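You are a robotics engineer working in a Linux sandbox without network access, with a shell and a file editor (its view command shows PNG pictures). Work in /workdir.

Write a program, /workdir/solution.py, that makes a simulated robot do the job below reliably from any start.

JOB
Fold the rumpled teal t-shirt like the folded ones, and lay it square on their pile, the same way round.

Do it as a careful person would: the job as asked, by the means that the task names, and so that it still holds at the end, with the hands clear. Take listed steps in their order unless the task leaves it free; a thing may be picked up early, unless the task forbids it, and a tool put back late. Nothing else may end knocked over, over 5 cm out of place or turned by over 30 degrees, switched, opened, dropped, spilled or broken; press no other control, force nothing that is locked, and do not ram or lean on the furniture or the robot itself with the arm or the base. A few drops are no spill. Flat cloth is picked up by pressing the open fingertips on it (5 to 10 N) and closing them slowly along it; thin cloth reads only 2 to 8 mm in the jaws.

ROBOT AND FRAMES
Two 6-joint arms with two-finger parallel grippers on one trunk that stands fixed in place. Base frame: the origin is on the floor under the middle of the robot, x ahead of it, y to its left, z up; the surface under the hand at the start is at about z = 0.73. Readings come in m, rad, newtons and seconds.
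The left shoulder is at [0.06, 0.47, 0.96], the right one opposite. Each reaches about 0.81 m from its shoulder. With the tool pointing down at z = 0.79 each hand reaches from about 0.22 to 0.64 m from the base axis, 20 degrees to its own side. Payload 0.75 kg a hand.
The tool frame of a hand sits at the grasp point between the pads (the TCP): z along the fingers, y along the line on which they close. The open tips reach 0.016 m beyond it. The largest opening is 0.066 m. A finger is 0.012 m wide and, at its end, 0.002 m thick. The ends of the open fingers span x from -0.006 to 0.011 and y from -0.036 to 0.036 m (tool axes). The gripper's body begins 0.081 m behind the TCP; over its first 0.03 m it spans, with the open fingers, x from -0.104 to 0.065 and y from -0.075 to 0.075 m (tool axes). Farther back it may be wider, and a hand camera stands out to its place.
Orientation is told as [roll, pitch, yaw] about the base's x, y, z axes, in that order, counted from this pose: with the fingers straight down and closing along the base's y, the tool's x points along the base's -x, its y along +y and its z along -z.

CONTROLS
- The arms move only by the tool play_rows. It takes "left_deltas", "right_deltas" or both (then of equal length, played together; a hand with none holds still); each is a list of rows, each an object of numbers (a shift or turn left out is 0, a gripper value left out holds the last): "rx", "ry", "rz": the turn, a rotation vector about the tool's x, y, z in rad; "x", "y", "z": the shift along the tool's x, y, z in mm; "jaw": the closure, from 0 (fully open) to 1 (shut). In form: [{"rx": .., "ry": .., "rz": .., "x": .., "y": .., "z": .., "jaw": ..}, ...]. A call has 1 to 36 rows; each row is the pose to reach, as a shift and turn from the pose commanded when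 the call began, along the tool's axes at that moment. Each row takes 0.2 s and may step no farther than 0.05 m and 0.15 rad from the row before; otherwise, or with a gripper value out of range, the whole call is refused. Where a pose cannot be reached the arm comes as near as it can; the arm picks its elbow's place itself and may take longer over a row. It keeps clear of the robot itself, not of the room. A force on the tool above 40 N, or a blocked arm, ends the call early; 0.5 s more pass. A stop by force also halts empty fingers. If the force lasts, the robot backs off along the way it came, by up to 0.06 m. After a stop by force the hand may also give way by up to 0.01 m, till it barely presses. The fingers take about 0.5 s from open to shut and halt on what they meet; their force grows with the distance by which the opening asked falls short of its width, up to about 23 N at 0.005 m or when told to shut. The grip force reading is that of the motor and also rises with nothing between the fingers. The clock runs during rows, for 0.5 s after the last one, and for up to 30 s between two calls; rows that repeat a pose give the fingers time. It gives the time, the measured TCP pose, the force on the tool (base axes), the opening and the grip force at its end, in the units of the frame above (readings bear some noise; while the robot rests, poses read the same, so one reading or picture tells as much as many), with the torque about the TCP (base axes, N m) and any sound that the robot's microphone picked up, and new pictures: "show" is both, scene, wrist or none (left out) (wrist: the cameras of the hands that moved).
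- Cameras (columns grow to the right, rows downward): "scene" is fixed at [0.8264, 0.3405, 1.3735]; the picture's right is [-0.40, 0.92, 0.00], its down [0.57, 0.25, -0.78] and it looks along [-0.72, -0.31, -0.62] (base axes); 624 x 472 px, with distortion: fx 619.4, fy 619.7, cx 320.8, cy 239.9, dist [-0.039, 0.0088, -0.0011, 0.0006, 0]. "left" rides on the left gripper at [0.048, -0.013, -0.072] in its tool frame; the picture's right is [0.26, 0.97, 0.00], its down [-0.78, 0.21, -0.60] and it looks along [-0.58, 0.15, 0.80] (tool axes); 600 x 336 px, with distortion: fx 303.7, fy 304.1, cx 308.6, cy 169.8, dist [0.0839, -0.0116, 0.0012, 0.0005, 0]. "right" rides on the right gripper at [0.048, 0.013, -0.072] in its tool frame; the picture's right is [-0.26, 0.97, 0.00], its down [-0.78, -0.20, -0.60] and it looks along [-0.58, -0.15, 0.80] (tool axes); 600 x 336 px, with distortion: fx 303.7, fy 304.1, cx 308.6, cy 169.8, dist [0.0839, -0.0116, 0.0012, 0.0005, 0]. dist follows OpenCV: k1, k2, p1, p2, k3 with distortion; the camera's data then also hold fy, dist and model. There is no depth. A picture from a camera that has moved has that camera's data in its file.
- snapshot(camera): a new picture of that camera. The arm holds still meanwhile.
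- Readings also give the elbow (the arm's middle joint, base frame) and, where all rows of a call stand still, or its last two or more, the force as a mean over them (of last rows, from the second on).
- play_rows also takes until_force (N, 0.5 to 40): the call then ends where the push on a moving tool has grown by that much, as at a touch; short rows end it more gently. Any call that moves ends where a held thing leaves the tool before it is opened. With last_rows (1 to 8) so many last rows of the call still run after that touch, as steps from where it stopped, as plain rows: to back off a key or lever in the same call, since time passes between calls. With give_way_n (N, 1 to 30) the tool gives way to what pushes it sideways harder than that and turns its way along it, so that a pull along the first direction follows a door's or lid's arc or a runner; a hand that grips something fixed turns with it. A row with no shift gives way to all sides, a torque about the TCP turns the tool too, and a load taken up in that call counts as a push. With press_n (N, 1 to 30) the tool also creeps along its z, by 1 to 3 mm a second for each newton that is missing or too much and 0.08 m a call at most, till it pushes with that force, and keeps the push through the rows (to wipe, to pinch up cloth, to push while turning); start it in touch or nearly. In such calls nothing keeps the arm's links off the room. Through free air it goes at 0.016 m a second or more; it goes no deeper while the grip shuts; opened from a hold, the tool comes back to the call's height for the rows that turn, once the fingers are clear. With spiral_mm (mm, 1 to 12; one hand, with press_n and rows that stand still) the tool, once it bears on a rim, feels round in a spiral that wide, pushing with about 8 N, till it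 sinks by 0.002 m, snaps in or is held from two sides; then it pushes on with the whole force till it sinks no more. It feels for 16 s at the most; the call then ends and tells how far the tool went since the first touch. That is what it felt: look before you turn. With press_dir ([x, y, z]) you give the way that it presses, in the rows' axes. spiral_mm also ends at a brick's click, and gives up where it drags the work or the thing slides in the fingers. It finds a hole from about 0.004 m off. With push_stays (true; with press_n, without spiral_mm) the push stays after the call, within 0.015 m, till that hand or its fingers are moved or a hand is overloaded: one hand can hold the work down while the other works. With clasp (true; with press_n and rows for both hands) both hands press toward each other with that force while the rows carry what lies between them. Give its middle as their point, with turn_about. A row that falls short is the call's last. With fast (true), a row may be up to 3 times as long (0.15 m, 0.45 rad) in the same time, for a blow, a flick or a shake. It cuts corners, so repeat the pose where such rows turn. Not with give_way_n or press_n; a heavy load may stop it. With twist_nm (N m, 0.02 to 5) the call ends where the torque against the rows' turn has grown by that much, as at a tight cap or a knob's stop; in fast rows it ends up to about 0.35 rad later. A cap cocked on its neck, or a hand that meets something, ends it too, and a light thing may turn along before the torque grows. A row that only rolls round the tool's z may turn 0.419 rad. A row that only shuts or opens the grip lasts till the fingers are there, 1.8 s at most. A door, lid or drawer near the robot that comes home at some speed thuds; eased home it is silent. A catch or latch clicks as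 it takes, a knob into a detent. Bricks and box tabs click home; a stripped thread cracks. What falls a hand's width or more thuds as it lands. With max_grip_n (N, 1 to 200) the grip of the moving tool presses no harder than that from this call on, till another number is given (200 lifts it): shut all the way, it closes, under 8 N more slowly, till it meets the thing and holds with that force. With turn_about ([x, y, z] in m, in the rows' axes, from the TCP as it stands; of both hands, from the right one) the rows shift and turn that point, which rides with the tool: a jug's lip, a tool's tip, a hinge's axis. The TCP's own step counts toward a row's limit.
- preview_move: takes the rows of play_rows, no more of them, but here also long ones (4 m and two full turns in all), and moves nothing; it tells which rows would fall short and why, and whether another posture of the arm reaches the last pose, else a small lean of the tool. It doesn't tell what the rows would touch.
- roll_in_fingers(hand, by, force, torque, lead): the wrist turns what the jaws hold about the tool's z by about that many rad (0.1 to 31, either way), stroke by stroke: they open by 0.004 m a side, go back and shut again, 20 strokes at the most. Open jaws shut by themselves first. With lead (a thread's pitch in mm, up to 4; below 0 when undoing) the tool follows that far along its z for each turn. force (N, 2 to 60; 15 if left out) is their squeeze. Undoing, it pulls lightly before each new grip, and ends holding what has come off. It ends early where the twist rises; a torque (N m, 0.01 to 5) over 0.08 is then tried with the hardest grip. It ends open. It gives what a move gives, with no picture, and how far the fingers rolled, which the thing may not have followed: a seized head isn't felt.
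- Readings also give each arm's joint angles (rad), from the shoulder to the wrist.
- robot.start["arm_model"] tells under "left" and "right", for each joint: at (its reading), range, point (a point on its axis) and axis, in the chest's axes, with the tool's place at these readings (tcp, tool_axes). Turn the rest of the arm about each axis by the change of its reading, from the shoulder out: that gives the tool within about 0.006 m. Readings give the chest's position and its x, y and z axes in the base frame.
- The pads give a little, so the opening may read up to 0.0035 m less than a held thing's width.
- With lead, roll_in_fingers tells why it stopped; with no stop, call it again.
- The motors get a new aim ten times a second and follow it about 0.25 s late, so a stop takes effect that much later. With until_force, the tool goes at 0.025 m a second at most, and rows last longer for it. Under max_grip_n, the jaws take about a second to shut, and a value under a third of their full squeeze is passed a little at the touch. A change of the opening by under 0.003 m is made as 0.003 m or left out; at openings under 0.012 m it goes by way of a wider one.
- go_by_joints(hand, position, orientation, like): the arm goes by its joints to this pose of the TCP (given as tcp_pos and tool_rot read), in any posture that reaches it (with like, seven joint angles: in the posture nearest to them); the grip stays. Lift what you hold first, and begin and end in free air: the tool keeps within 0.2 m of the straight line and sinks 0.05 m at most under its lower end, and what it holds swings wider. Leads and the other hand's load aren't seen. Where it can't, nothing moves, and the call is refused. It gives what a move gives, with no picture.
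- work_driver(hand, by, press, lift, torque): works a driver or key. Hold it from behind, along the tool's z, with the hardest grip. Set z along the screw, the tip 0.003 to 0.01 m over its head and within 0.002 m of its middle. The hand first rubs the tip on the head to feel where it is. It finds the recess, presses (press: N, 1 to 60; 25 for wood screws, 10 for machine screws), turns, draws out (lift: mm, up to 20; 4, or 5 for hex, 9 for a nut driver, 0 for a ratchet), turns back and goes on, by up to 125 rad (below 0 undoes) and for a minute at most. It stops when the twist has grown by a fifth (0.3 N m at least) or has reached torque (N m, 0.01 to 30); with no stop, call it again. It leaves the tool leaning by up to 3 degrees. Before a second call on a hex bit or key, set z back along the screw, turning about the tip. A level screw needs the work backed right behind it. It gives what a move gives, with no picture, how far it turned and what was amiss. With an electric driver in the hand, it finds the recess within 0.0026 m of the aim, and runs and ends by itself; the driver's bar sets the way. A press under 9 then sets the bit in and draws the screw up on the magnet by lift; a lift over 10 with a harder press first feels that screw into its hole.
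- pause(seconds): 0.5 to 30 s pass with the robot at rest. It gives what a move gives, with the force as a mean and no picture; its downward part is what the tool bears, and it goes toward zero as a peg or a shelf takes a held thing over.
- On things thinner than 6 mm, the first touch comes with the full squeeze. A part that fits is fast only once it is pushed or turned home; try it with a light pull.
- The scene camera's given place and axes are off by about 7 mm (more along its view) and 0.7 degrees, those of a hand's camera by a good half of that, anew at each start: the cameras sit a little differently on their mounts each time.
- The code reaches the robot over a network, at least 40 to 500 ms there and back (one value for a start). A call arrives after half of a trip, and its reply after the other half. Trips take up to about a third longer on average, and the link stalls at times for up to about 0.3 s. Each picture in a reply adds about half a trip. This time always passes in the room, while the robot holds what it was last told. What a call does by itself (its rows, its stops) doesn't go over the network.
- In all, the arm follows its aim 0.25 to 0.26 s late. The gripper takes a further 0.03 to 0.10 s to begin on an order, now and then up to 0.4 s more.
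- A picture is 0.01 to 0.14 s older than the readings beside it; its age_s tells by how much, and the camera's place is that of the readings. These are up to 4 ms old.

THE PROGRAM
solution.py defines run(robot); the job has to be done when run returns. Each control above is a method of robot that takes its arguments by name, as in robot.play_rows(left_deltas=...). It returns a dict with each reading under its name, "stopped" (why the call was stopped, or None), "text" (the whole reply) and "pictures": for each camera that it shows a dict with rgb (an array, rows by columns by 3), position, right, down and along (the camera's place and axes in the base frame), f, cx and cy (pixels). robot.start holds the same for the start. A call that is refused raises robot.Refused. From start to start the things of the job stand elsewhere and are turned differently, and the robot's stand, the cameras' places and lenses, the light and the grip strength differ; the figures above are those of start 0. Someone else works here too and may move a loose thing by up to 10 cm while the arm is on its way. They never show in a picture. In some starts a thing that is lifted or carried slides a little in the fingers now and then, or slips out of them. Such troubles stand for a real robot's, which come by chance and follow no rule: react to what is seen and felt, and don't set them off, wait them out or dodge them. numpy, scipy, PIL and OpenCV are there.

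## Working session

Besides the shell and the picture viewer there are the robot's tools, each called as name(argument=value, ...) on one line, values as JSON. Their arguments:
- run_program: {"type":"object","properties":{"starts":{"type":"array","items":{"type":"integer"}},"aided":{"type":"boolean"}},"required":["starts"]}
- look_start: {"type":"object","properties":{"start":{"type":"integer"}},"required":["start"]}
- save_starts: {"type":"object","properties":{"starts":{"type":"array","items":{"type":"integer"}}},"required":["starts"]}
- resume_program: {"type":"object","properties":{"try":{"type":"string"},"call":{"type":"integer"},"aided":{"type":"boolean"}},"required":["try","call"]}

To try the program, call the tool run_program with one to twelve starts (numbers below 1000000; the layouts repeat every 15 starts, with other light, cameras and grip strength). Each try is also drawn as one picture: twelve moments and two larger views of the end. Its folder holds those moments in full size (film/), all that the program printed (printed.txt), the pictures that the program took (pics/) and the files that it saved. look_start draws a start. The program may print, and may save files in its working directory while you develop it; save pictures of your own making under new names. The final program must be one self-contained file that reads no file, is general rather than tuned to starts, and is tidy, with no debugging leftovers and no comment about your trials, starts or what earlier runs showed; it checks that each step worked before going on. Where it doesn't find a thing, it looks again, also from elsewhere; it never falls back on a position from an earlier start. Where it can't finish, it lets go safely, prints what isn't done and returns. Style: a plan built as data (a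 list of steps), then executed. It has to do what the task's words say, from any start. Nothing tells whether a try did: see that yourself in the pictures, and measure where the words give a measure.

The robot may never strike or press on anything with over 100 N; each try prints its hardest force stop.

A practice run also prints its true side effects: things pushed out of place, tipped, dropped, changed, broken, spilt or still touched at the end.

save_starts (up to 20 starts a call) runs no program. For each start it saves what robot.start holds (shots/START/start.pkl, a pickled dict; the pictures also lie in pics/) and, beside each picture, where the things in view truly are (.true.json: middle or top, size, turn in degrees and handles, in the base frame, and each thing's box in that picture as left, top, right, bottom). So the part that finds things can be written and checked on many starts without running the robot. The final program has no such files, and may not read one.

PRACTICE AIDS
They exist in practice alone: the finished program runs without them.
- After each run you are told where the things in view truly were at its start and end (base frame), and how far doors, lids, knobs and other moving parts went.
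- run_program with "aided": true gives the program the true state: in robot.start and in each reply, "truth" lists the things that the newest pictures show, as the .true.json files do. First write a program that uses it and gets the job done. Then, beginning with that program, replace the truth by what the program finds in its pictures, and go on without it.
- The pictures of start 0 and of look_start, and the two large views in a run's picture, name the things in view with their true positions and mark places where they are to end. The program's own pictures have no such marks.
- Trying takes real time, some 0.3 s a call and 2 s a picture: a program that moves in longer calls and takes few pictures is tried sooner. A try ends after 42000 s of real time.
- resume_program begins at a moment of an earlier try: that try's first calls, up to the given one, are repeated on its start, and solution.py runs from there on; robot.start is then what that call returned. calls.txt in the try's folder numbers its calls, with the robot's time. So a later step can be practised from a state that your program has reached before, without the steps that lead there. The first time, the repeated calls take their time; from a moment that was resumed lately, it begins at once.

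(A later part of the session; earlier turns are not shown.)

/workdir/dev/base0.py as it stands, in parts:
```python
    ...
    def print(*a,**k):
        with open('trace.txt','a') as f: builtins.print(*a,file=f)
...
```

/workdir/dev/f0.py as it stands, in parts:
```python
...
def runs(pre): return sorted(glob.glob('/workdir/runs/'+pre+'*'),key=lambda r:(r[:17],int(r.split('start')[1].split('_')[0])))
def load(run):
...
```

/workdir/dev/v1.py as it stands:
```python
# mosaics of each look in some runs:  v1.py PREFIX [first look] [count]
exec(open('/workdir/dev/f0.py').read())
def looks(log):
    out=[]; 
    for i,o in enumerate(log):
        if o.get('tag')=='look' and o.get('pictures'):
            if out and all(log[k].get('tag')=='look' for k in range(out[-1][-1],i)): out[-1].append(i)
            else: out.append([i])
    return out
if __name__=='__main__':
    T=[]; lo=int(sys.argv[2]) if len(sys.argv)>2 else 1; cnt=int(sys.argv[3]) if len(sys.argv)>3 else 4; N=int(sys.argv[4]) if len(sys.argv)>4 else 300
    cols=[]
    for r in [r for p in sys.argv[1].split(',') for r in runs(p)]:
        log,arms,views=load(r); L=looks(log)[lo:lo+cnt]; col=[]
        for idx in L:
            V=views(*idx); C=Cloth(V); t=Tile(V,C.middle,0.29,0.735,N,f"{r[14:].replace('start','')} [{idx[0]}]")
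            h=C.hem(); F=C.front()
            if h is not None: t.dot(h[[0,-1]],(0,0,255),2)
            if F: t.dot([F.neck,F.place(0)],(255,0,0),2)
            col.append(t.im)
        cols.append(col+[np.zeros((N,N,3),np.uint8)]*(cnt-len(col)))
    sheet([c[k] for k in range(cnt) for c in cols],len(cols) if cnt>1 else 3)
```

```bash
cd /workdir; for r in runs/037_*; do echo == $r; cut -c1-220 $r/notes.txt | grep -v '^{' ; done
```

```text
== runs/037_start135
    pile (0.764-0.242j) 50 b[0.772, -0.23]-42 o[0.772, -0.237]-40
  [21] 2min A 0.028
shake_out
    cost 2.8+4.7 [0.41+0.13j 0.33+0.14j] [146.  82.]
    grip [0.0045, 0.0032]
    span 0.399
    held [0.0042, 0.0032]
  [32] 6min A 0.087 hem
lay_flat
    cost 3.4+0.5 [0.56+0.14j 0.31+0.16j] [89. 66.]
    grip [0.0026, 0.0022]
    held [0.0026, 0.0019]
  [41] 8min A 0.141 hem flat L 0.417 hw 0.171 0.157 bow 0.001 emb 0.008 over -0.002
halve
    cost 0.7+13.9 [0.47+0.07j 0.31+0.18j] [ 66. 106.]
    grip [0.0045, 0.0038]
    held [0.0038, 0.0035]
  [50] 11min A 0.077 hem half L 0.222 hw 0.167 0.166 bow 0.001 emb 0.001 over -0.001
draw_pile
    pile (0.767-0.241j) 50 b[0.772, -0.23]-42 o[0.772, -0.237]-40
    [54] slide Dr2 sh0 (-0.033+0.091j) (-0.081+0.132j) -> (0.627-0.2j) 53
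    pile (0.633-0.209j) 55 b[0.635, -0.198]-35 o[0.64, -0.205]-35
    [62] slide Dr2 sh0 (0.067+0.091j) 0.102j -> (0.573-0.139j) 64
    pile (0.586-0.152j) 70 b[0.584, -0.142]-19 o[0.592, -0.148]-20
    [70] slide Pr1 sh0 (-0.065+0.118j) (-0.018-0.164j) -> (0.692-0.167j) 90
    pile (0.709-0.166j) 92 b[0.707, -0.161]3 o[0.712, -0.164]1
    [78] slide Dr1 sh0 (0.067+0.091j) (0.014+0.101j) -> (0.62-0.142j) 100
    pile (0.637-0.143j) 102 b[0.63, -0.139]16 o[0.639, -0.141]11
    [86] slide Dr1 sh0 (0.067+0.091j) (0.014+0.101j) -> (0.539-0.141j) 113
    pile (0.557-0.135j) 112 b[0.55, -0.133]26 o[0.56, -0.133]21
  [96] 14min A 0.077 half L 0.222 hw 0.173 0.159 bow 0.001 emb 0.008 over -0.001
stack
    cost 3.6+1.3 [0.41+0.13j 0.65-0.1j ] [ 19. 112.]
    grip [0.007, 0.0086]
    held [0.0061, 0.0074]
  [106] 18min A 0.049 pkg 0.262x0.205 out 0.018 off (0.013+0.016j) -0.01
tuck
    cost 0.5+0.0 [0.51-0.15j 0.49-0.16j] [111. 112.]
    grip [0.0042, 0.0067]
    held [0.0038, 0.0035]
  [116] 22min A 0.037 pkg 0.183x0.209 out 0.004 off (0.008-0.006j) -0.02
return_pile
    pile (0.556-0.133j) 112 b[0.55, -0.133]26 o[0.561, -0.133]21
    [120] slide Pr1 sh0 (0.104+0.117j) (-0.059-0.173j) -> (0.689-0.149j) 101
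    pile (0.671-0.182j) 75 b[0.671, -0.17]-12 o[0.678, -0.175]-17
    [128] slide Pr2 sh0 (0.072+0.116j) (-0.068-0.111j) -> (0.742-0.247j) 77
    pile (0.743-0.24j) 67 b[0.744, -0.229]-20 o[0.75, -0.235]-25
    [136] slide Dr1 sh0 (-0.1+0.091j) (0.088+0.081j) -> (0.712-0.174j) 50
    pile (0.709-0.178j) 51 b[0.713, -0.165]-36 o[0.718, -0.172]-41
    [144] slide Pr2 sh0 (0.004+0.117j) (-0.037-0.107j) -> (0.765-0.23j) 60
    pile (0.771-0.235j) 57 b[0.774, -0.221]-30 o[0.779, -0.227]-35
  [154] 24min A 0.036 pkg 0.183x0.204 out 0.002 off (0.01-0.004j) -0.03
Done: the shirt lies folded on the pile.
== runs/037_start137
    pile (0.368-0.506j) 2 b[0.375, -0.505]-90 o[0.37, -0.51]-89
  [21] 2min A 0.027
shake_out
    cost 0.5+0.1 [0.32-0.02j 0.29-0.02j] [114.  90.]
    grip [0.0063, 0.0044]
    span 0.44
    held [0.0044, 0.0044]
  [32] 9min A 0.079 hem
lay_flat
    cost 1.1+0.1 [0.5 +0.01j 0.25-0.02j] [74. 90.]
    grip [0.0036, 0.0025]
    held [0.0029, 0.0023]
  [41] 10min A 0.136 hem flat L 0.435 hw 0.158 0.168 bow 0.002 emb -0.004 over -0.002
halve
    cost 0.7+7.1 [0.42-0.01j 0.43+0.18j] [89. 10.]
    grip [0.004, 0.0036]
    held [0.0034, 0.0034]
  [51] 13min A 0.075 hem half L 0.238 hw 0.151 0.169 bow 0.002 emb -0.001 over -0.001
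draw_pile
    pile (0.37-0.507j) 2 b[0.375, -0.505]-90 o[0.37, -0.51]-89
    [55] slide Dr1 sh0 (-0.067+0.091j) (0.037+0.132j) -> (0.383-0.395j) -15
    pile (0.358-0.418j) -18 b[0.367, -0.417]-111 o[0.361, -0.42]-110
    [63] slide Dr1 sh0 (-0.033+0.091j) (-0.019+0.136j) -> (0.388-0.292j) -25
    pile (0.374-0.302j) -27 b[0.385, -0.305]-119 o[0.377, -0.308]-117
    [71] slide Dl5 sh0 (-0.1+0.091j) (0.016+0.118j) -> (0.412-0.22j) -42
    pile (0.382-0.222j) -41 b[0.395, -0.222]-134 o[0.387, -0.228]-132
  [83] 15min A 0.075 half L 0.239 hw 0.152 0.169 bow 0.001 emb -0.001 over -0.001
stack
    cost 6.3+0.5 [0.37+0.08j 0.32-0.29j] [ 98. 139.]
    grip [0.0063, 0.0063]
    held [0.005, 0.0059]
  [93] 19min A 0.045 pkg 0.215x0.225 out 0.011 off (0.001-0.006j) 0.04
tuck
    cost 0.4+0.0 [0.4 -0.18j 0.43-0.16j] [139. 139.]
    grip [0.004, 0.0044]
    held [0.004, 0.0042]
  [104] 23min A 0.041 pkg 0.186x0.233 out 0.003 off -0.008j 0.05
return_pile
    pile (0.383-0.222j) -41 b[0.395, -0.222]-134 o[0.387, -0.228]-132
    [108] slide Pl2 sh0 (-0.104+0.117j) (0.02-0.057j) -> (0.385-0.25j) -41
    pile (0.37-0.252j) -35 b[0.383, -0.252]-128 o[0.376, -0.257]-126
    [118] slide Pr3 sh0 (-0.106+0.116j) (0.096-0.156j) -> (0.384-0.404j) -29
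    pile (0.357-0.394j) -23 b[0.367, -0.4]-115 o[0.36, -0.399]-114
    [126] slide Dr1 sh0 (0.1+0.091j) (0.017+0.027j) -> (0.385-0.388j) -24
    pile (0.373-0.39j) -24 b[0.385, -0.393]-115 o[0.376, -0.395]-115
    [134] slide Pr1 sh0 (-0.1+0.118j) -0.183j -> (0.37-0.505j) -1
    pile (0.379-0.505j) 4 b[0.39, -0.507]-84 o[0.381, -0.508]-87
  [144] 26min A 0.041 pkg 0.187x0.227 out 0.003 off -0.01j 0.05
tuck
    cost 5265.2+0.0 [0.37-0.45j 0.36-0.43j] [-176. -176.]
  setback: the hands cannot do that from here
  [147] 26min A 0.041 pkg 0.188x0.227 out 0.003 off -0.01j 0.05
fetch
FETCH FROM PILE
TIME
== runs/037_start139
    pile (0.795-0.357j) 46 b[0.794, -0.349]-46 o[0.793, -0.356]-45
  [21] 2min A 0.027
shake_out
    cost 1.4+5.8 [0.45-0.02j 0.33-0.02j] [162.  90.]
    grip [0.0048, 0.0038]
    span 0.44
    held [0.0038, 0.0038]
  [32] 7min A 0.087 hem
lay_flat
    cost 2.2+0.2 [0.56+0.j   0.31+0.02j] [85. 82.]
    grip [0.0024, 0.0019]
    held [0.0024, 0.0019]
  [41] 9min A 0.140 hem flat L 0.436 hw 0.155 0.164 bow 0.002 emb 0.002 over -0.000
halve
    cost 3.8+20.8 [0.49-0.01j 0.47+0.2j ] [83.  2.]
    grip [0.0029, 0.0043]
    held [0.0024, 0.0036]
  [50] 12min A 0.075 hem half L 0.234 hw 0.157 0.165 bow 0.003 emb 0.002 over -0.003
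draw_pile
    pile (0.796-0.358j) 46 b[0.794, -0.349]-46 o[0.793, -0.356]-45
    [54] slide Dr1 sh0 (-0.1+0.091j) (-0.109+0.133j) -> (0.639-0.337j) 41
    pile (0.662-0.359j) 39 b[0.654, -0.35]-53 o[0.66, -0.357]-51
    [62] slide Dr1 sh0 (-0.1+0.091j) (-0.042+0.149j) -> (0.54-0.289j) 26
    pile (0.554-0.323j) 23 b[0.547, -0.312]-70 o[0.553, -0.322]-68
    [70] slide Dr1 sh0 (-0.1+0.091j) (-0.024+0.17j) -> (0.46-0.201j) 4
    pile (0.466-0.249j) -1 b[0.463, -0.237]-91 o[0.466, -0.251]-89
    [78] slide Dr4 sh0 (-0.1+0.091j) (-0.037+0.132j) -> (0.415-0.133j) -11
    pile (0.412-0.156j) -14 b[0.412, -0.145]-106 o[0.411, -0.16]-103
  [88] 14min A 0.075 half L 0.234 hw 0.157 0.165 bow 0.003 emb 0.001 over -0.003
stack
    cost 5.6+1.1 [0.41+0.13j 0.39-0.25j] [ 91. 166.]
    grip [0.0055, 0.0077]
    held [0.0053, 0.0084]
  [98] 18min A 0.046 pkg 0.230x0.218 out 0.019 off (-0.001-0.009j) 0.06
tuck
    cost 0.5+0.0 [0.41-0.1j  0.42-0.08j] [166. 166.]
    grip [0.0038, 0.0031]
    held [0.0038, 0.0031]
  [109] 21min A 0.035 pkg 0.173x0.216 out 0.003 off (-0.003+0.008j) 0.12
return_pile
    pile (0.415-0.156j) -14 b[0.412, -0.146]-106 o[0.41, -0.162]-103
    [113] slide Dl2 sh0 (0.033+0.091j) (-0.021+0.153j) -> (0.446-0.013j) -5
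    pile (0.46-0.059j) 2 b[0.456, -0.046]-88 o[0.461, -0.065]-88
    [123] slide Pl4 sh0 (-0.104+0.117j) (0.059-0.173j) -> (0.539-0.165j) 18
    pile (0.465-0.067j) 4 b[0.462, -0.056]-86 o[0.466, -0.074]-86
    [135] slide Pl3 sh1 (-0.031+0.118j) (-0.036-0.162j) -> (0.468-0.184j) 19
    pile (0.497-0.205j) 23 b[0.487, -0.196]-67 o[0.498, -0.212]-67
    [145] slide Pr1 sh1 (-0.106+0.116j) (0.096-0.156j) -> (0.629-0.271j) 31
    pile (0.611-0.268j) 46 b[0.605, -0.264]-44 o[0.615, -0.273]-44
    [153] slide Pr2 sh1 (-0.038+0.117j) (0.078-0.166j) -> (0.757-0.32j) 42
    pile (0.724-0.356j) 32 b[0.721, -0.355]-57 o[0.726, -0.362]-57
    [161] slide Dr2 sh1 0.091j (-0.034+0.077j) -> (0.671-0.31j) 38
    pile (0.678-0.323j) 36 b[0.673, -0.32]-51 o[0.681, -0.33]-53
    [169] slide Pr1 sh1 (-0.105+0.117j) (0.063-0.134j) -> (0.792-0.35j) 48
    pile (0.782-0.348j) 58 b[0.776, -0.345]-28 o[0.785, -0.351]-31
    [177] slide Dr1 sh1 (-0.1+0.091j) (0.054+0.065j) -> (0.76-0.307j) 48
    pile (0.766-0.309j) 46 b[0.76, -0.308]-39 o[0.769, -0.314]-43
    [185] slide Pr2 sh1 (0.004+0.117j) (-0.025-0.074j) -> (0.798-0.348j) 55
    pile (0.806-0.348j) 46 b[0.8, -0.346]-39 o[0.808, -0.352]-43
  [195] 29min A 0.034 pkg 0.171x0.210 out 0.005 off (-0.005+0.01j) 0.15
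tuck
    cost 9902.6+0.0 [0.76-0.32j 0.73-0.31j] [46. 46.]
  setback: the hands cannot do that from here
  [198] 29min A 0.034 pkg 0.171x0.211 out 0.007 off (-0.004+0.01j) 0.14
fetch
FETCH FROM PILE
TIME
== runs/037_start140
    pile (0.385-0.511j) 2 b[0.383, -0.508]-89 o[0.378, -0.513]-88
  [21] 2min A 0.028
shake_out
    cost 0.5+0.2 [0.4 +0.02j 0.31-0.1j ] [138.  98.]
    grip [0.0046, 0.0046]
    span 0.412
    held [0.0042, 0.0042]
  [32] 7min A 0.089 hem
lay_flat
    cost 1.1+0.1 [0.55-0.06j 0.25-0.02j] [102.  90.]
    grip [0.0021, 0.0018]
    held [0.0021, 0.0014]
  [41] 9min A 0.139 hem flat L 0.439 hw 0.158 0.152 bow 0.002 emb 0.005 over -0.003
halve
    cost 1.0+8.3 [0.44-0.02j 0.45+0.18j] [92.  2.]
    grip [0.0046, 0.0066]
    held [0.0038, 0.0028]
  [51] 12min A 0.076 half L 0.238 hw 0.168 0.160 bow 0.003 emb 0.002 over -0.003
draw_pile
    pile (0.386-0.511j) 3 b[0.383, -0.508]-89 o[0.378, -0.513]-88
    [55] slide Dr1 sh0 (-0.033+0.091j) (0.024+0.17j) -> (0.393-0.351j) -10
    pile (0.39-0.356j) -7 b[0.391, -0.355]-100 o[0.385, -0.36]-98
    [63] slide Dr1 sh0 (-0.1+0.091j) 0.137j -> (0.389-0.245j) -24
    pile (0.365-0.256j) -32 b[0.366, -0.259]-123 o[0.359, -0.261]-122
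    [71] slide Dl2 sh0 (-0.1+0.091j) (0.053+0.087j) -> (0.417-0.219j) -48
    pile (0.416-0.207j) -43 b[0.417, -0.212]-135 o[0.409, -0.213]-133
  [83] 14min A 0.076 half L 0.239 hw 0.168 0.160 bow 0.003 emb 0.002 over -0.003
stack
    cost 1.2+0.3 [0.38+0.09j 0.35-0.28j] [ 91. 138.]
    grip [0.0066, 0.0059]
    held [0.0046, 0.0056]
  [93] 17min A 0.049 pkg 0.232x0.234 out 0.015 off (0.007+0.001j) 0.04
tuck
    cost 0.4+0.0 [0.45-0.16j 0.46-0.15j] [138. 138.]
    grip [0.0066, 0.0046]
    held [0.0042, 0.0042]
  [104] 21min A 0.039 pkg 0.174x0.233 out 0.005 off (0.007+0.008j) 0.03
return_pile
    pile (0.414-0.209j) -43 b[0.417, -0.212]-135 o[0.408, -0.215]-133
    [108] slide Pl5 sh0 (-0.101+0.118j) (0.016-0.147j) -> (0.386-0.3j) -28
    pile (0.374-0.3j) -23 b[0.377, -0.302]-115 o[0.37, -0.306]-114
    [118] slide Pr1 sh0 (-0.105+0.117j) (0.078-0.166j) -> (0.413-0.446j) -13
    pile (0.411-0.43j) 0 b[0.415, -0.433]-90 o[0.407, -0.433]-92
    [126] slide Pr1 sh0 (0.038+0.117j) (-0.048-0.102j) -> (0.389-0.513j) 3
    pile (0.384-0.513j) 1 b[0.387, -0.519]-89 o[0.38, -0.516]-91
  [136] 24min A 0.038 pkg 0.170x0.231 out 0.004 off (0.01+0.009j) 0.03
Done: the shirt lies folded on the pile.
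== runs/037_start144
    pile (0.379-0.506j) -3 b[0.38, -0.505]-95 o[0.374, -0.509]-94
  [21] 2min A 0.027
shake_out
    cost 0.2+0.1 [0.41+0.01j 0.31-0.1j ] [114.  98.]
    grip [0.0063, 0.0044]
    span 0.44
    held [0.0048, 0.0044]
  [32] 6min A 0.087 hem
lay_flat
    cost 1.1+0.1 [0.52-0.03j 0.25-0.02j] [87. 90.]
    grip [0.0022, 0.0026]
    held [0.0022, 0.0022]
  [41] 8min A 0.136 hem flat L 0.417 hw 0.153 0.161 bow 0.001 emb 0.002 over -0.002
halve
    cost 1.0+7.1 [0.43-0.02j 0.45+0.18j] [91.  2.]
    grip [0.0048, 0.0048]
    held [0.0041, 0.0037]
  [51] 11min A 0.075 half L 0.228 hw 0.161 0.168 bow 0.003 emb -0.001 over -0.002
draw_pile
    pile (0.379-0.505j) -3 b[0.38, -0.505]-95 o[0.374, -0.509]-94
    [55] slide Dr1 sh0 (-0.1+0.091j) (0.047+0.166j) -> (0.397-0.38j) -27
    pile (0.371-0.387j) -34 b[0.373, -0.391]-126 o[0.367, -0.392]-125
    [63] slide Dr1 sh0 (-0+0.091j) (-0.062+0.102j) -> (0.398-0.287j) -27
    pile (0.391-0.288j) -29 b[0.396, -0.29]-121 o[0.388, -0.293]-120
    [71] slide Dl5 sh0 (-0.1+0.091j) (0.016+0.118j) -> (0.434-0.208j) -46
    pile (0.408-0.203j) -48 b[0.414, -0.204]-139 o[0.404, -0.21]-137
  [83] 13min A 0.075 half L 0.228 hw 0.172 0.155 bow 0.004 emb 0.009 over -0.003
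stack
    cost 1.1+0.4 [0.37+0.09j 0.33-0.27j] [ 92. 132.]
    grip [0.0044, 0.0078]
    held [0.0041, 0.007]
  [93] 16min A 0.046 pkg 0.224x0.220 out 0.015 off (0.005-0.007j) 0.03
tuck
    cost 0.4+0.0 [0.44-0.16j 0.46-0.15j] [132. 132.]
    grip [0.0067, 0.0044]
    held [0.003, 0.0041]
  [104] 20min A 0.039 pkg 0.185x0.224 out 0.007 off (0.008-0.005j) 0.04
return_pile
    pile (0.409-0.204j) -46 b[0.414, -0.204]-139 o[0.404, -0.21]-137
    [108] slide Pl2 sh0 (-0.1+0.118j) -0.113j -> (0.382-0.261j) -36
    pile (0.379-0.262j) -29 b[0.384, -0.263]-121 o[0.377, -0.27]-119
    [118] slide Pr1 sh0 (-0.105+0.117j) (0.078-0.166j) -> (0.401-0.408j) -19
    pile (0.428-0.375j) 9 b[0.431, -0.373]-82 o[0.428, -0.38]-81
    [126] slide Pr1 sh0 (0.104+0.117j) (-0.059-0.173j) -> (0.38-0.5j) -7
    pile (0.364-0.485j) -18 b[0.364, -0.492]-110 o[0.36, -0.494]-108
    [134] slide Dr1 sh0 (0.067+0.091j) (-0.044+0.072j) -> (0.371-0.436j) -8
    pile (0.366-0.438j) -12 b[0.364, -0.437]-101 o[0.359, -0.443]-100
    [142] slide Pr1 sh0 (-0.069+0.118j) (0.021-0.093j) -> (0.383-0.503j) -6
    pile (0.375-0.505j) -1 b[0.375, -0.507]-91 o[0.37, -0.51]-91
  [152] 24min A 0.040 pkg 0.189x0.217 out 0.009 off (0.004-0.007j) 0.03
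Done: the shirt lies folded on the pile.
== runs/037_start149
    pile (0.418-0.564j) 0 b[0.428, -0.555]-91 o[0.423, -0.559]-90
  [21] 2min A 0.028
shake_out
    cost 0.3+0.3 [0.45-0.13j 0.31-0.1j ] [146.  98.]
    grip [0.0037, 0.0041]
    span 0.44
    held [0.003, 0.0041]
  [42] 7min A 0.090 hem
lay_flat
    cost 1.1+0.2 [0.53-0.04j 0.29-0.08j] [88. 98.]
    grip [0.003, 0.0022]
    held [0.0026, 0.0019]
  [52] 9min A 0.135 hem flat L 0.438 hw 0.157 0.155 bow 0.002 emb 0.006 over -0.002
halve
    cost 1.3+17.2 [0.47-0.05j 0.45+0.14j] [101.  -6.]
    grip [0.0056, 0.0041]
    held [0.0022, 0.0037]
  [72] 14min A 0.073 hem half L 0.235 hw 0.148 0.167 bow 0.001 emb 0.000 over -0.002
draw_pile
    pile (0.417-0.563j) 1 b[0.428, -0.555]-91 o[0.423, -0.559]-90
    [78] slide Dr1 sh0 (-0.1+0.091j) (-0.024+0.17j) -> (0.38-0.421j) -17
    pile (0.358-0.436j) -21 b[0.369, -0.43]-113 o[0.362, -0.433]-112
    [86] slide Dr1 sh0 (-0.1+0.091j) (0.021+0.153j) -> (0.397-0.323j) -41
    pile (0.369-0.324j) -48 b[0.379, -0.324]-140 o[0.372, -0.323]-139
    [94] slide Dr1 sh0 (-0.067+0.091j) (0.067-0.005j) -> (0.395-0.366j) -59
    pile (0.393-0.366j) -54 b[0.403, -0.366]-145 o[0.397, -0.365]-144
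    [102] slide Dr3 sh0 (-0.1+0.091j) (-0.129+0.045j) -> (0.385-0.248j) -47
    pile (0.387-0.249j) -44 b[0.397, -0.246]-135 o[0.39, -0.247]-134
  [112] 16min A 0.073 half L 0.234 hw 0.147 0.167 bow 0.001 emb 0.000 over -0.001
stack
    cost 16.9+1.1 [0.37+0.06j 0.32-0.32j] [ 83. 136.]
    grip [0.0085, 0.0063]
    held [0.0044, 0.0059]
  [122] 20min A 0.046 part pkg 0.224x0.226 out 0.016 off (0.007-0.012j) 0.10
tuck
    cost 0.7+0.0 [0.42-0.21j 0.44-0.19j] [136. 136.]
    grip [0.003, 0.0052]
    held [0.003, 0.0048]
  [133] 23min A 0.042 part pkg 0.199x0.223 out 0.010 off (0.01-0.014j) 0.10
return_pile
    pile (0.393-0.247j) -44 b[0.397, -0.246]-135 o[0.39, -0.247]-134
    [137] slide Dr5 sh0 (-0.1+0.091j) (0.119-0.009j) -> (0.433-0.328j) -59
    pile (0.431-0.325j) -58 b[0.436, -0.32]-148 o[0.429, -0.322]-147
    [147] slide Dr6 sh2 (-0.033+0.091j) (-0.137-0.011j) -> (0.392-0.238j) -38
    pile (0.376-0.243j) -48 b[0.383, -0.235]-139 o[0.374, -0.239]-137
    [155] slide Dr6 sh2 (-0.1+0.091j) (0.137-0.011j) -> (0.419-0.331j) -65
    pile (0.418-0.33j) -62 b[0.426, -0.32]-152 o[0.416, -0.327]-152
    [164] slide Dr3 sh2 (-0.1+0.091j) (0.067-0.005j) -> (0.431-0.368j) -69
    pile (0.419-0.362j) -70 b[0.43, -0.359]-161 o[0.419, -0.364]-161
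    [172] slide Dr5 sh2 (0.067+0.091j) (-0.137+0.008j) -> (0.39-0.283j) -50
    pile (0.392-0.286j) -58 b[0.401, -0.278]-148 o[0.392, -0.286]-148
    [180] slide Dr3 sh2 (-0.1+0.091j) (0.171-0.014j) -> (0.425-0.403j) -79
    pile (0.421-0.394j) -76 b[0.434, -0.39]-166 o[0.422, -0.395]-166
    [188] slide Dr2 sh2 (0.033+0.091j) (-0.171-0.014j) -> (0.388-0.29j) -48
    pile (0.383-0.275j) -64 b[0.392, -0.267]-154 o[0.381, -0.274]-154
    [196] slide Dr2 sh2 (-0.1+0.091j) (0.171-0.014j) -> (0.402-0.395j) -86
    pile (0.398-0.385j) -84 b[0.411, -0.382]-172 o[0.399, -0.385]-172
    [204] slide Dr1 sh2 (0.033+0.091j) (-0.119-0.009j) -> (0.385-0.312j) -62
    pile (0.379-0.309j) -72 b[0.389, -0.301]-163 o[0.378, -0.306]-163
    [212] slide Dr1 sh2 (-0.1+0.091j) (0.154-0.012j) -> (0.383-0.417j) -92
    pile (0.378-0.407j) -88 b[0.391, -0.404]-179 o[0.379, -0.406]-179
    [220] slide Dr2 sh2 (0.1+0.091j) (0.134+0.027j) -> (0.434-0.515j) -100
    pile (0.437-0.499j) -104 b[0.449, -0.499]166 o[0.436, -0.497]166
    [228] slide Dr2 sh2 (-0.1+0.091j) (0.084-0.007j) -> (0.412-0.552j) -113
    pile (0.413-0.537j) -113 b[0.422, -0.54]157 o[0.409, -0.537]157
  [238] 32min A 0.041 pkg 0.193x0.225 out 0.005 off (0.02-0.016j) 0.10
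return_pile
    pile (0.418-0.531j) -114 b[0.422, -0.54]157 o[0.409, -0.537]157
    [242] slide Pr10 sh2 (-0.098+0.118j) (-0.032-0.144j) -> (0.343-0.517j) -92
    pile (0.334-0.51j) -92 b[0.343, -0.518]180 o[0.331, -0.519]179
    [252] slide Dr9 sh2 (0.1+0.091j) (-0.109+0.133j) -> (0.427-0.476j) -63
    pile (0.419-0.473j) -67 b[0.433, -0.477]-155 o[0.423, -0.483]-155
    [260] slide Dr5 sh2 (0.067+0.091j) (-0.153+0.078j) -> (0.439-0.378j) -36
    pile (0.427-0.366j) -49 b[0.442, -0.363]-137 o[0.433, -0.372]-137
    [268] slide Pr1 sh2 (-0.102+0.118j) (0.04-0.179j) -> (0.399-0.494j) -28
    pile (0.413-0.486j) -17 b[0.429, -0.483]-104 o[0.426, -0.492]-106
    [277] slide Pr1 sh2 (-0.099+0.118j) (-0.014-0.13j) -> (0.424-0.561j) 3
    pile (0.424-0.567j) 4 b[0.44, -0.561]-82 o[0.442, -0.569]-85
  [287] 37min A 0.040 pkg 0.195x0.213 out 0.005 off (0.017-0.02j) 0.10
tuck
    cost 8321.0+0.0 [0.42-0.51j 0.41-0.49j] [-176. -176.]
  setback: the hands cannot do that from here
  [290] 37min A 0.040 pkg 0.196x0.214 out 0.004 off (0.017-0.02j) 0.09
fetch
FETCH FROM PILE
TIME
```

```bash
cd /workdir; cat dev/h5.py; ls runs/037_start135 runs/037_start135/film; python dev/h5.py 037_start135:114+154 037_start137:104+144 037_start139:109+195 037_start140:104+136 037_start144:104+152 037_start149:133+287 400 4 2>&1 | tail -3
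```

```text
# looks on the pile, collar up, from the notes' pile pose: RUN:call+call size cols [raw]
exec(open('/workdir/dev/v1.py').read().split("if __name__")[0])
import re
def pile_at(r,i):
    P=None
    for l in open(r+'/notes.txt'):
        m=re.match(r'\s+\[(\d+)\] \d+min',l)
        if m and int(m[1])>=i: break
        m=re.match(r'\s+pile (\S+) (-?\d+)',l)
        if m: P=Folded(complex(m[1]),np.exp(1j*np.radians(int(m[2]))),0.189,0.229,0.78)
    return P
def upright(V,P,z,N,label,half=0.18):
    t=Tile(V,P.middle,half*1.45,z,int(N*1.45),''); t.line(box(P),(0,0,255),True); n=t.n
    M=cv2.getRotationMatrix2D((n/2,n/2),-np.degrees(np.angle(P.collar)),1); M[:,2]-=(n-N)/2
    im=cv2.warpAffine(t.im,M,(N,N)); cv2.putText(im,label,(5,18),0,0.55,(255,255,255),2); return im
if __name__=='__main__':
  T=[]; N=int(sys.argv[2]); W=int(sys.argv[3])
  for spec in sys.argv[1].split(','):
    r,ks=spec.split(':'); r=runs(r)[0]; log,arms,views=load(r); L={idx[-1]:idx for idx in looks(log)}
    for i in map(int,ks.split('+')):
        V=views(*L.get(i,range(i-2,i+1)))[-3:]; T.append(upright(V,pile_at(r,i),0.795,N,f'{r[-3:]} [{i}]'))
        if len(sys.argv)>4:
            for v in V[-3:]: T.append(cv2.resize(np.ascontiguousarray(v.rgb[:,132:468,::-1]),(N,N),interpolation=cv2.INTER_CUBIC))
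  sheet(T,W)
runs/037_start135:
calls.txt
film
film.png
log
notes.txt
pics
printed.txt
solution.py
state.pkl
trace.txt

runs/037_start135/film:
00_0s.png
01_21s.png
02_72s.png
03_94s.png
04_118s.png
05_182s.png
06_215s.png
07_271s.png
08_326s.png
09_393s.png
10_494s.png
11_551s.png
    T=[]; N=int(sys.argv[2]); W=int(sys.argv[3])
            ~~~^^^^^^^^^^^^^
ValueError: invalid literal for int() with base 10: '037_start137:104+144'
```

View /workdir/runs/037_start135/film.png

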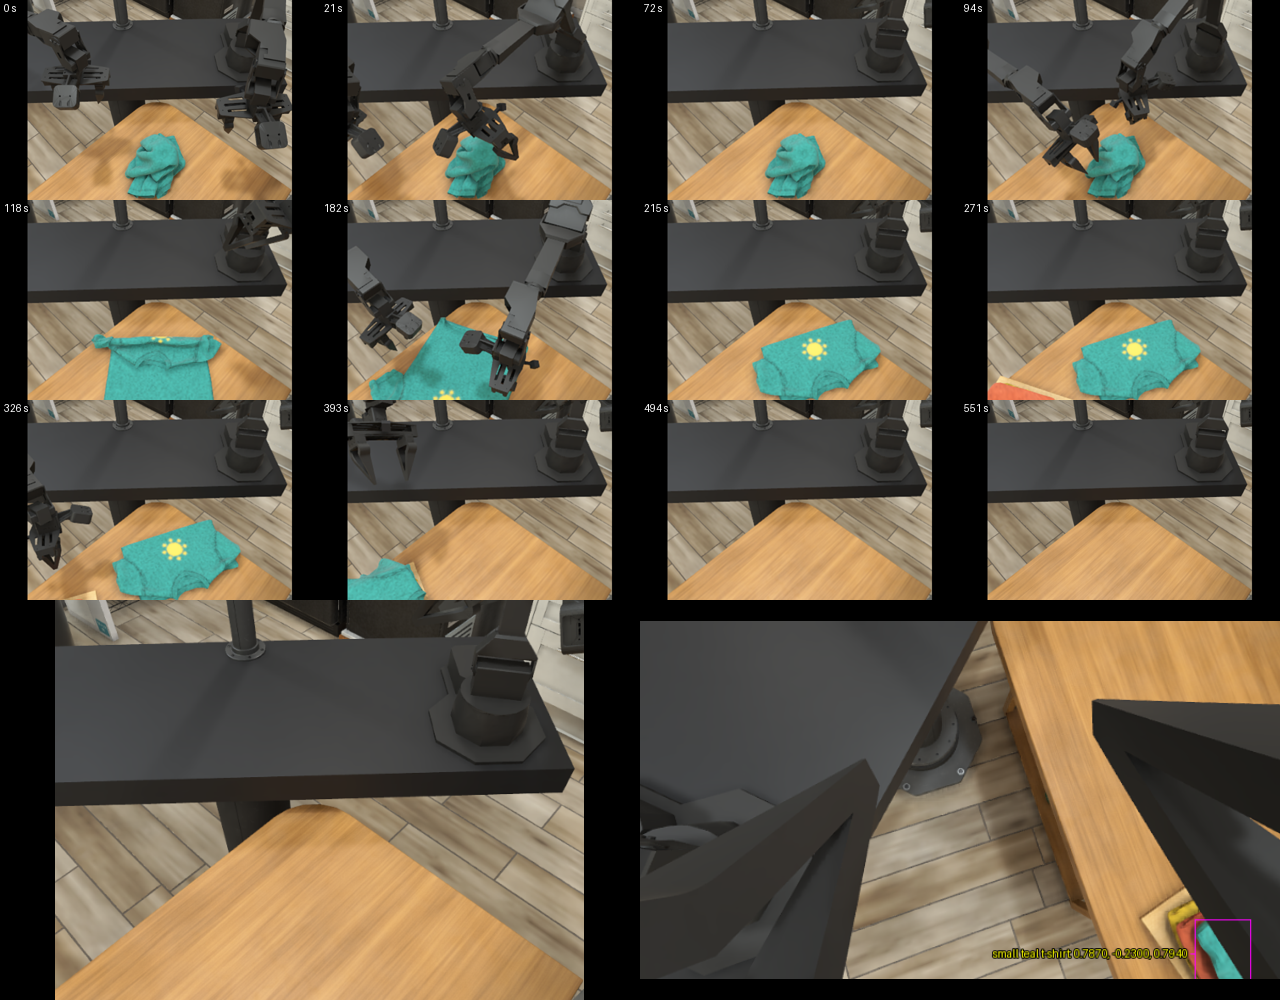

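```bash
cd /workdir; python dev/h5.py 037_start135:106+116+154,037_start137:93+104+144,037_start139:98+109+195 420 3 2>&1 | tail -3; cp viz/a.png viz/b.png;  python dev/h5.py 037_start140:93+104+136,037_start144:93+104+152,037_start149:122+133+287 420 3 2>&1 | tail -3
```

```text
(no output)
```

View /workdir/viz/b.png

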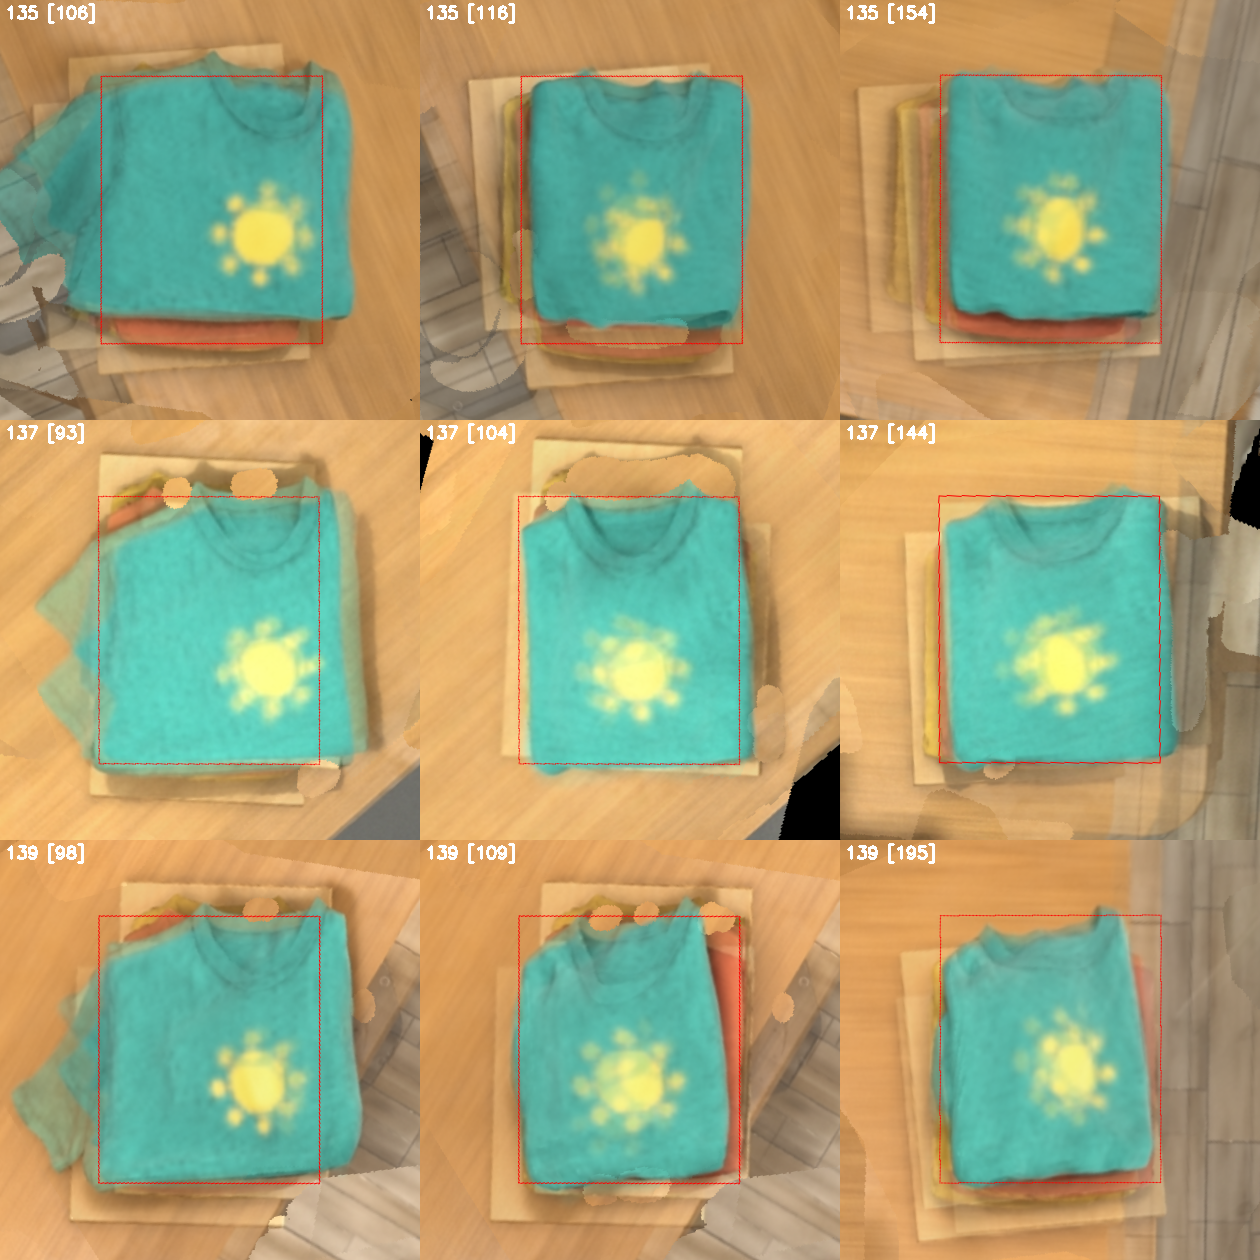

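View /workdir/viz/a.png

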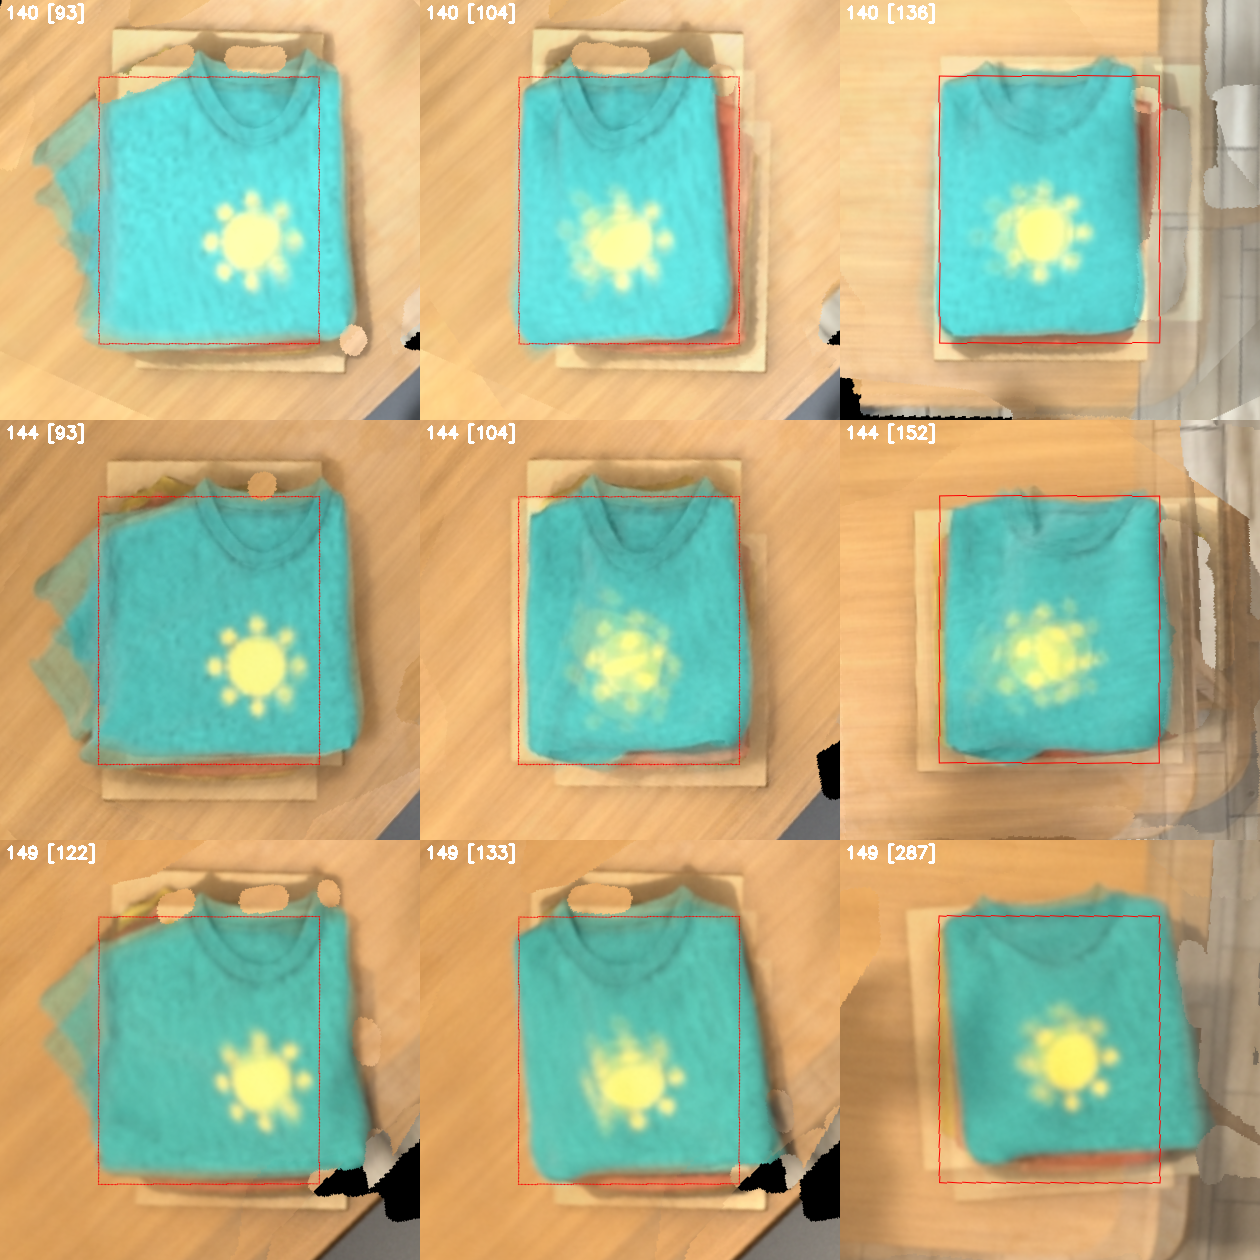

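```bash
cd /workdir; cat > dev/j1.py <<'E'
exec(open('/workdir/dev/f0.py').read())
for r in runs(sys.argv[1]):
    log,arms,views=load(r); print(r)
    tr={x['name']:x for o in log for x in o.get('truth',[])}
    for k,v in tr.items():
        if 'shirt' in k or 'board' in k: print('  ',v)
E
python dev/j1.py 037_start13
```

```text
/workdir/runs/037_start135
   {'name': 'small teal t-shirt', 'centre': [0.787, -0.23, 0.794], 'corners': [[0.664, -0.259, 0.799], [0.794, -0.358, 0.803], [0.913, -0.188, 0.777], [0.767, -0.094, 0.793]], 'top_z': 0.82, 'own_corners': [[0.823, -0.152, 0.782], [0.858, -0.166, 0.781], [0.772, -0.187, 0.781], [0.81, -0.198, 0.784]], 'lies_open': 0.27, 'neck': [0.853, -0.149, 0.784]}
   {'name': 'folded orange t-shirt', 'centre': [0.779, -0.227, 0.769], 'size': [0.189, 0.229, 0.021], 'yaw': -35.0, 'tilt': 0, 'foot_top_z': [0.759, 0.78]}
   {'name': 'folded yellow t-shirt', 'centre': [0.777, -0.211, 0.748], 'size': [0.189, 0.229, 0.021], 'yaw': -37.0, 'tilt': 0, 'foot_top_z': [0.736, 0.76]}
   {'name': 'linen board', 'centre': [0.774, -0.221, 0.734], 'size': [0.21, 0.25, 0.008], 'yaw': -30.0, 'tilt': 0, 'foot_top_z': [0.73, 0.738]}
/workdir/runs/037_start137
   {'name': 'small teal t-shirt', 'centre': [0.364, -0.52, 0.792], 'corners': [[0.257, -0.442, 0.79], [0.276, -0.621, 0.798], [0.496, -0.593, 0.79], [0.461, -0.414, 0.795]], 'top_z': 0.815, 'own_corners': [[0.435, -0.487, 0.784], [0.435, -0.509, 0.784], [0.397, -0.511, 0.793], [0.366, -0.498, 0.789]], 'lies_open': 0.3, 'neck': [0.488, -0.507, 0.781]}
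   {'name': 'folded orange t-shirt', 'centre': [0.381, -0.508, 0.769], 'size': [0.189, 0.229, 0.021], 'yaw': -87.0, 'tilt': 0, 'foot_top_z': [0.759, 0.78]}
   {'name': 'folded yellow t-shirt', 'centre': [0.392, -0.502, 0.748], 'size': [0.189, 0.229, 0.021], 'yaw': -90.0, 'tilt': 0, 'foot_top_z': [0.736, 0.76]}
   {'name': 'linen board', 'centre': [0.39, -0.507, 0.734], 'size': [0.21, 0.25, 0.008], 'yaw': -84.0, 'tilt': 0, 'foot_top_z': [0.73, 0.738]}
/workdir/runs/037_start139
   {'name': 'small teal t-shirt', 'centre': [0.788, -0.351, 0.795], 'corners': [[0.669, -0.38, 0.792], [0.792, -0.478, 0.792], [0.929, -0.288, 0.779], [0.791, -0.233, 0.78]], 'top_z': 0.825, 'own_corners': [[0.787, -0.293, 0.781], [0.833, -0.281, 0.787], [0.786, -0.322, 0.803], [0.747, -0.297, 0.783]], 'lies_open': 0.26, 'neck': [0.879, -0.274, 0.783]}
   {'name': 'folded orange t-shirt', 'centre': [0.808, -0.352, 0.769], 'size': [0.189, 0.229, 0.021], 'yaw': -43.0, 'tilt': 0, 'foot_top_z': [0.759, 0.78]}
   {'name': 'folded yellow t-shirt', 'centre': [0.811, -0.34, 0.748], 'size': [0.189, 0.229, 0.021], 'yaw': -45.0, 'tilt': 0, 'foot_top_z': [0.736, 0.76]}
   {'name': 'linen board', 'centre': [0.8, -0.346, 0.734], 'size': [0.21, 0.25, 0.008], 'yaw': -39.0, 'tilt': 0, 'foot_top_z': [0.73, 0.738]}
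```

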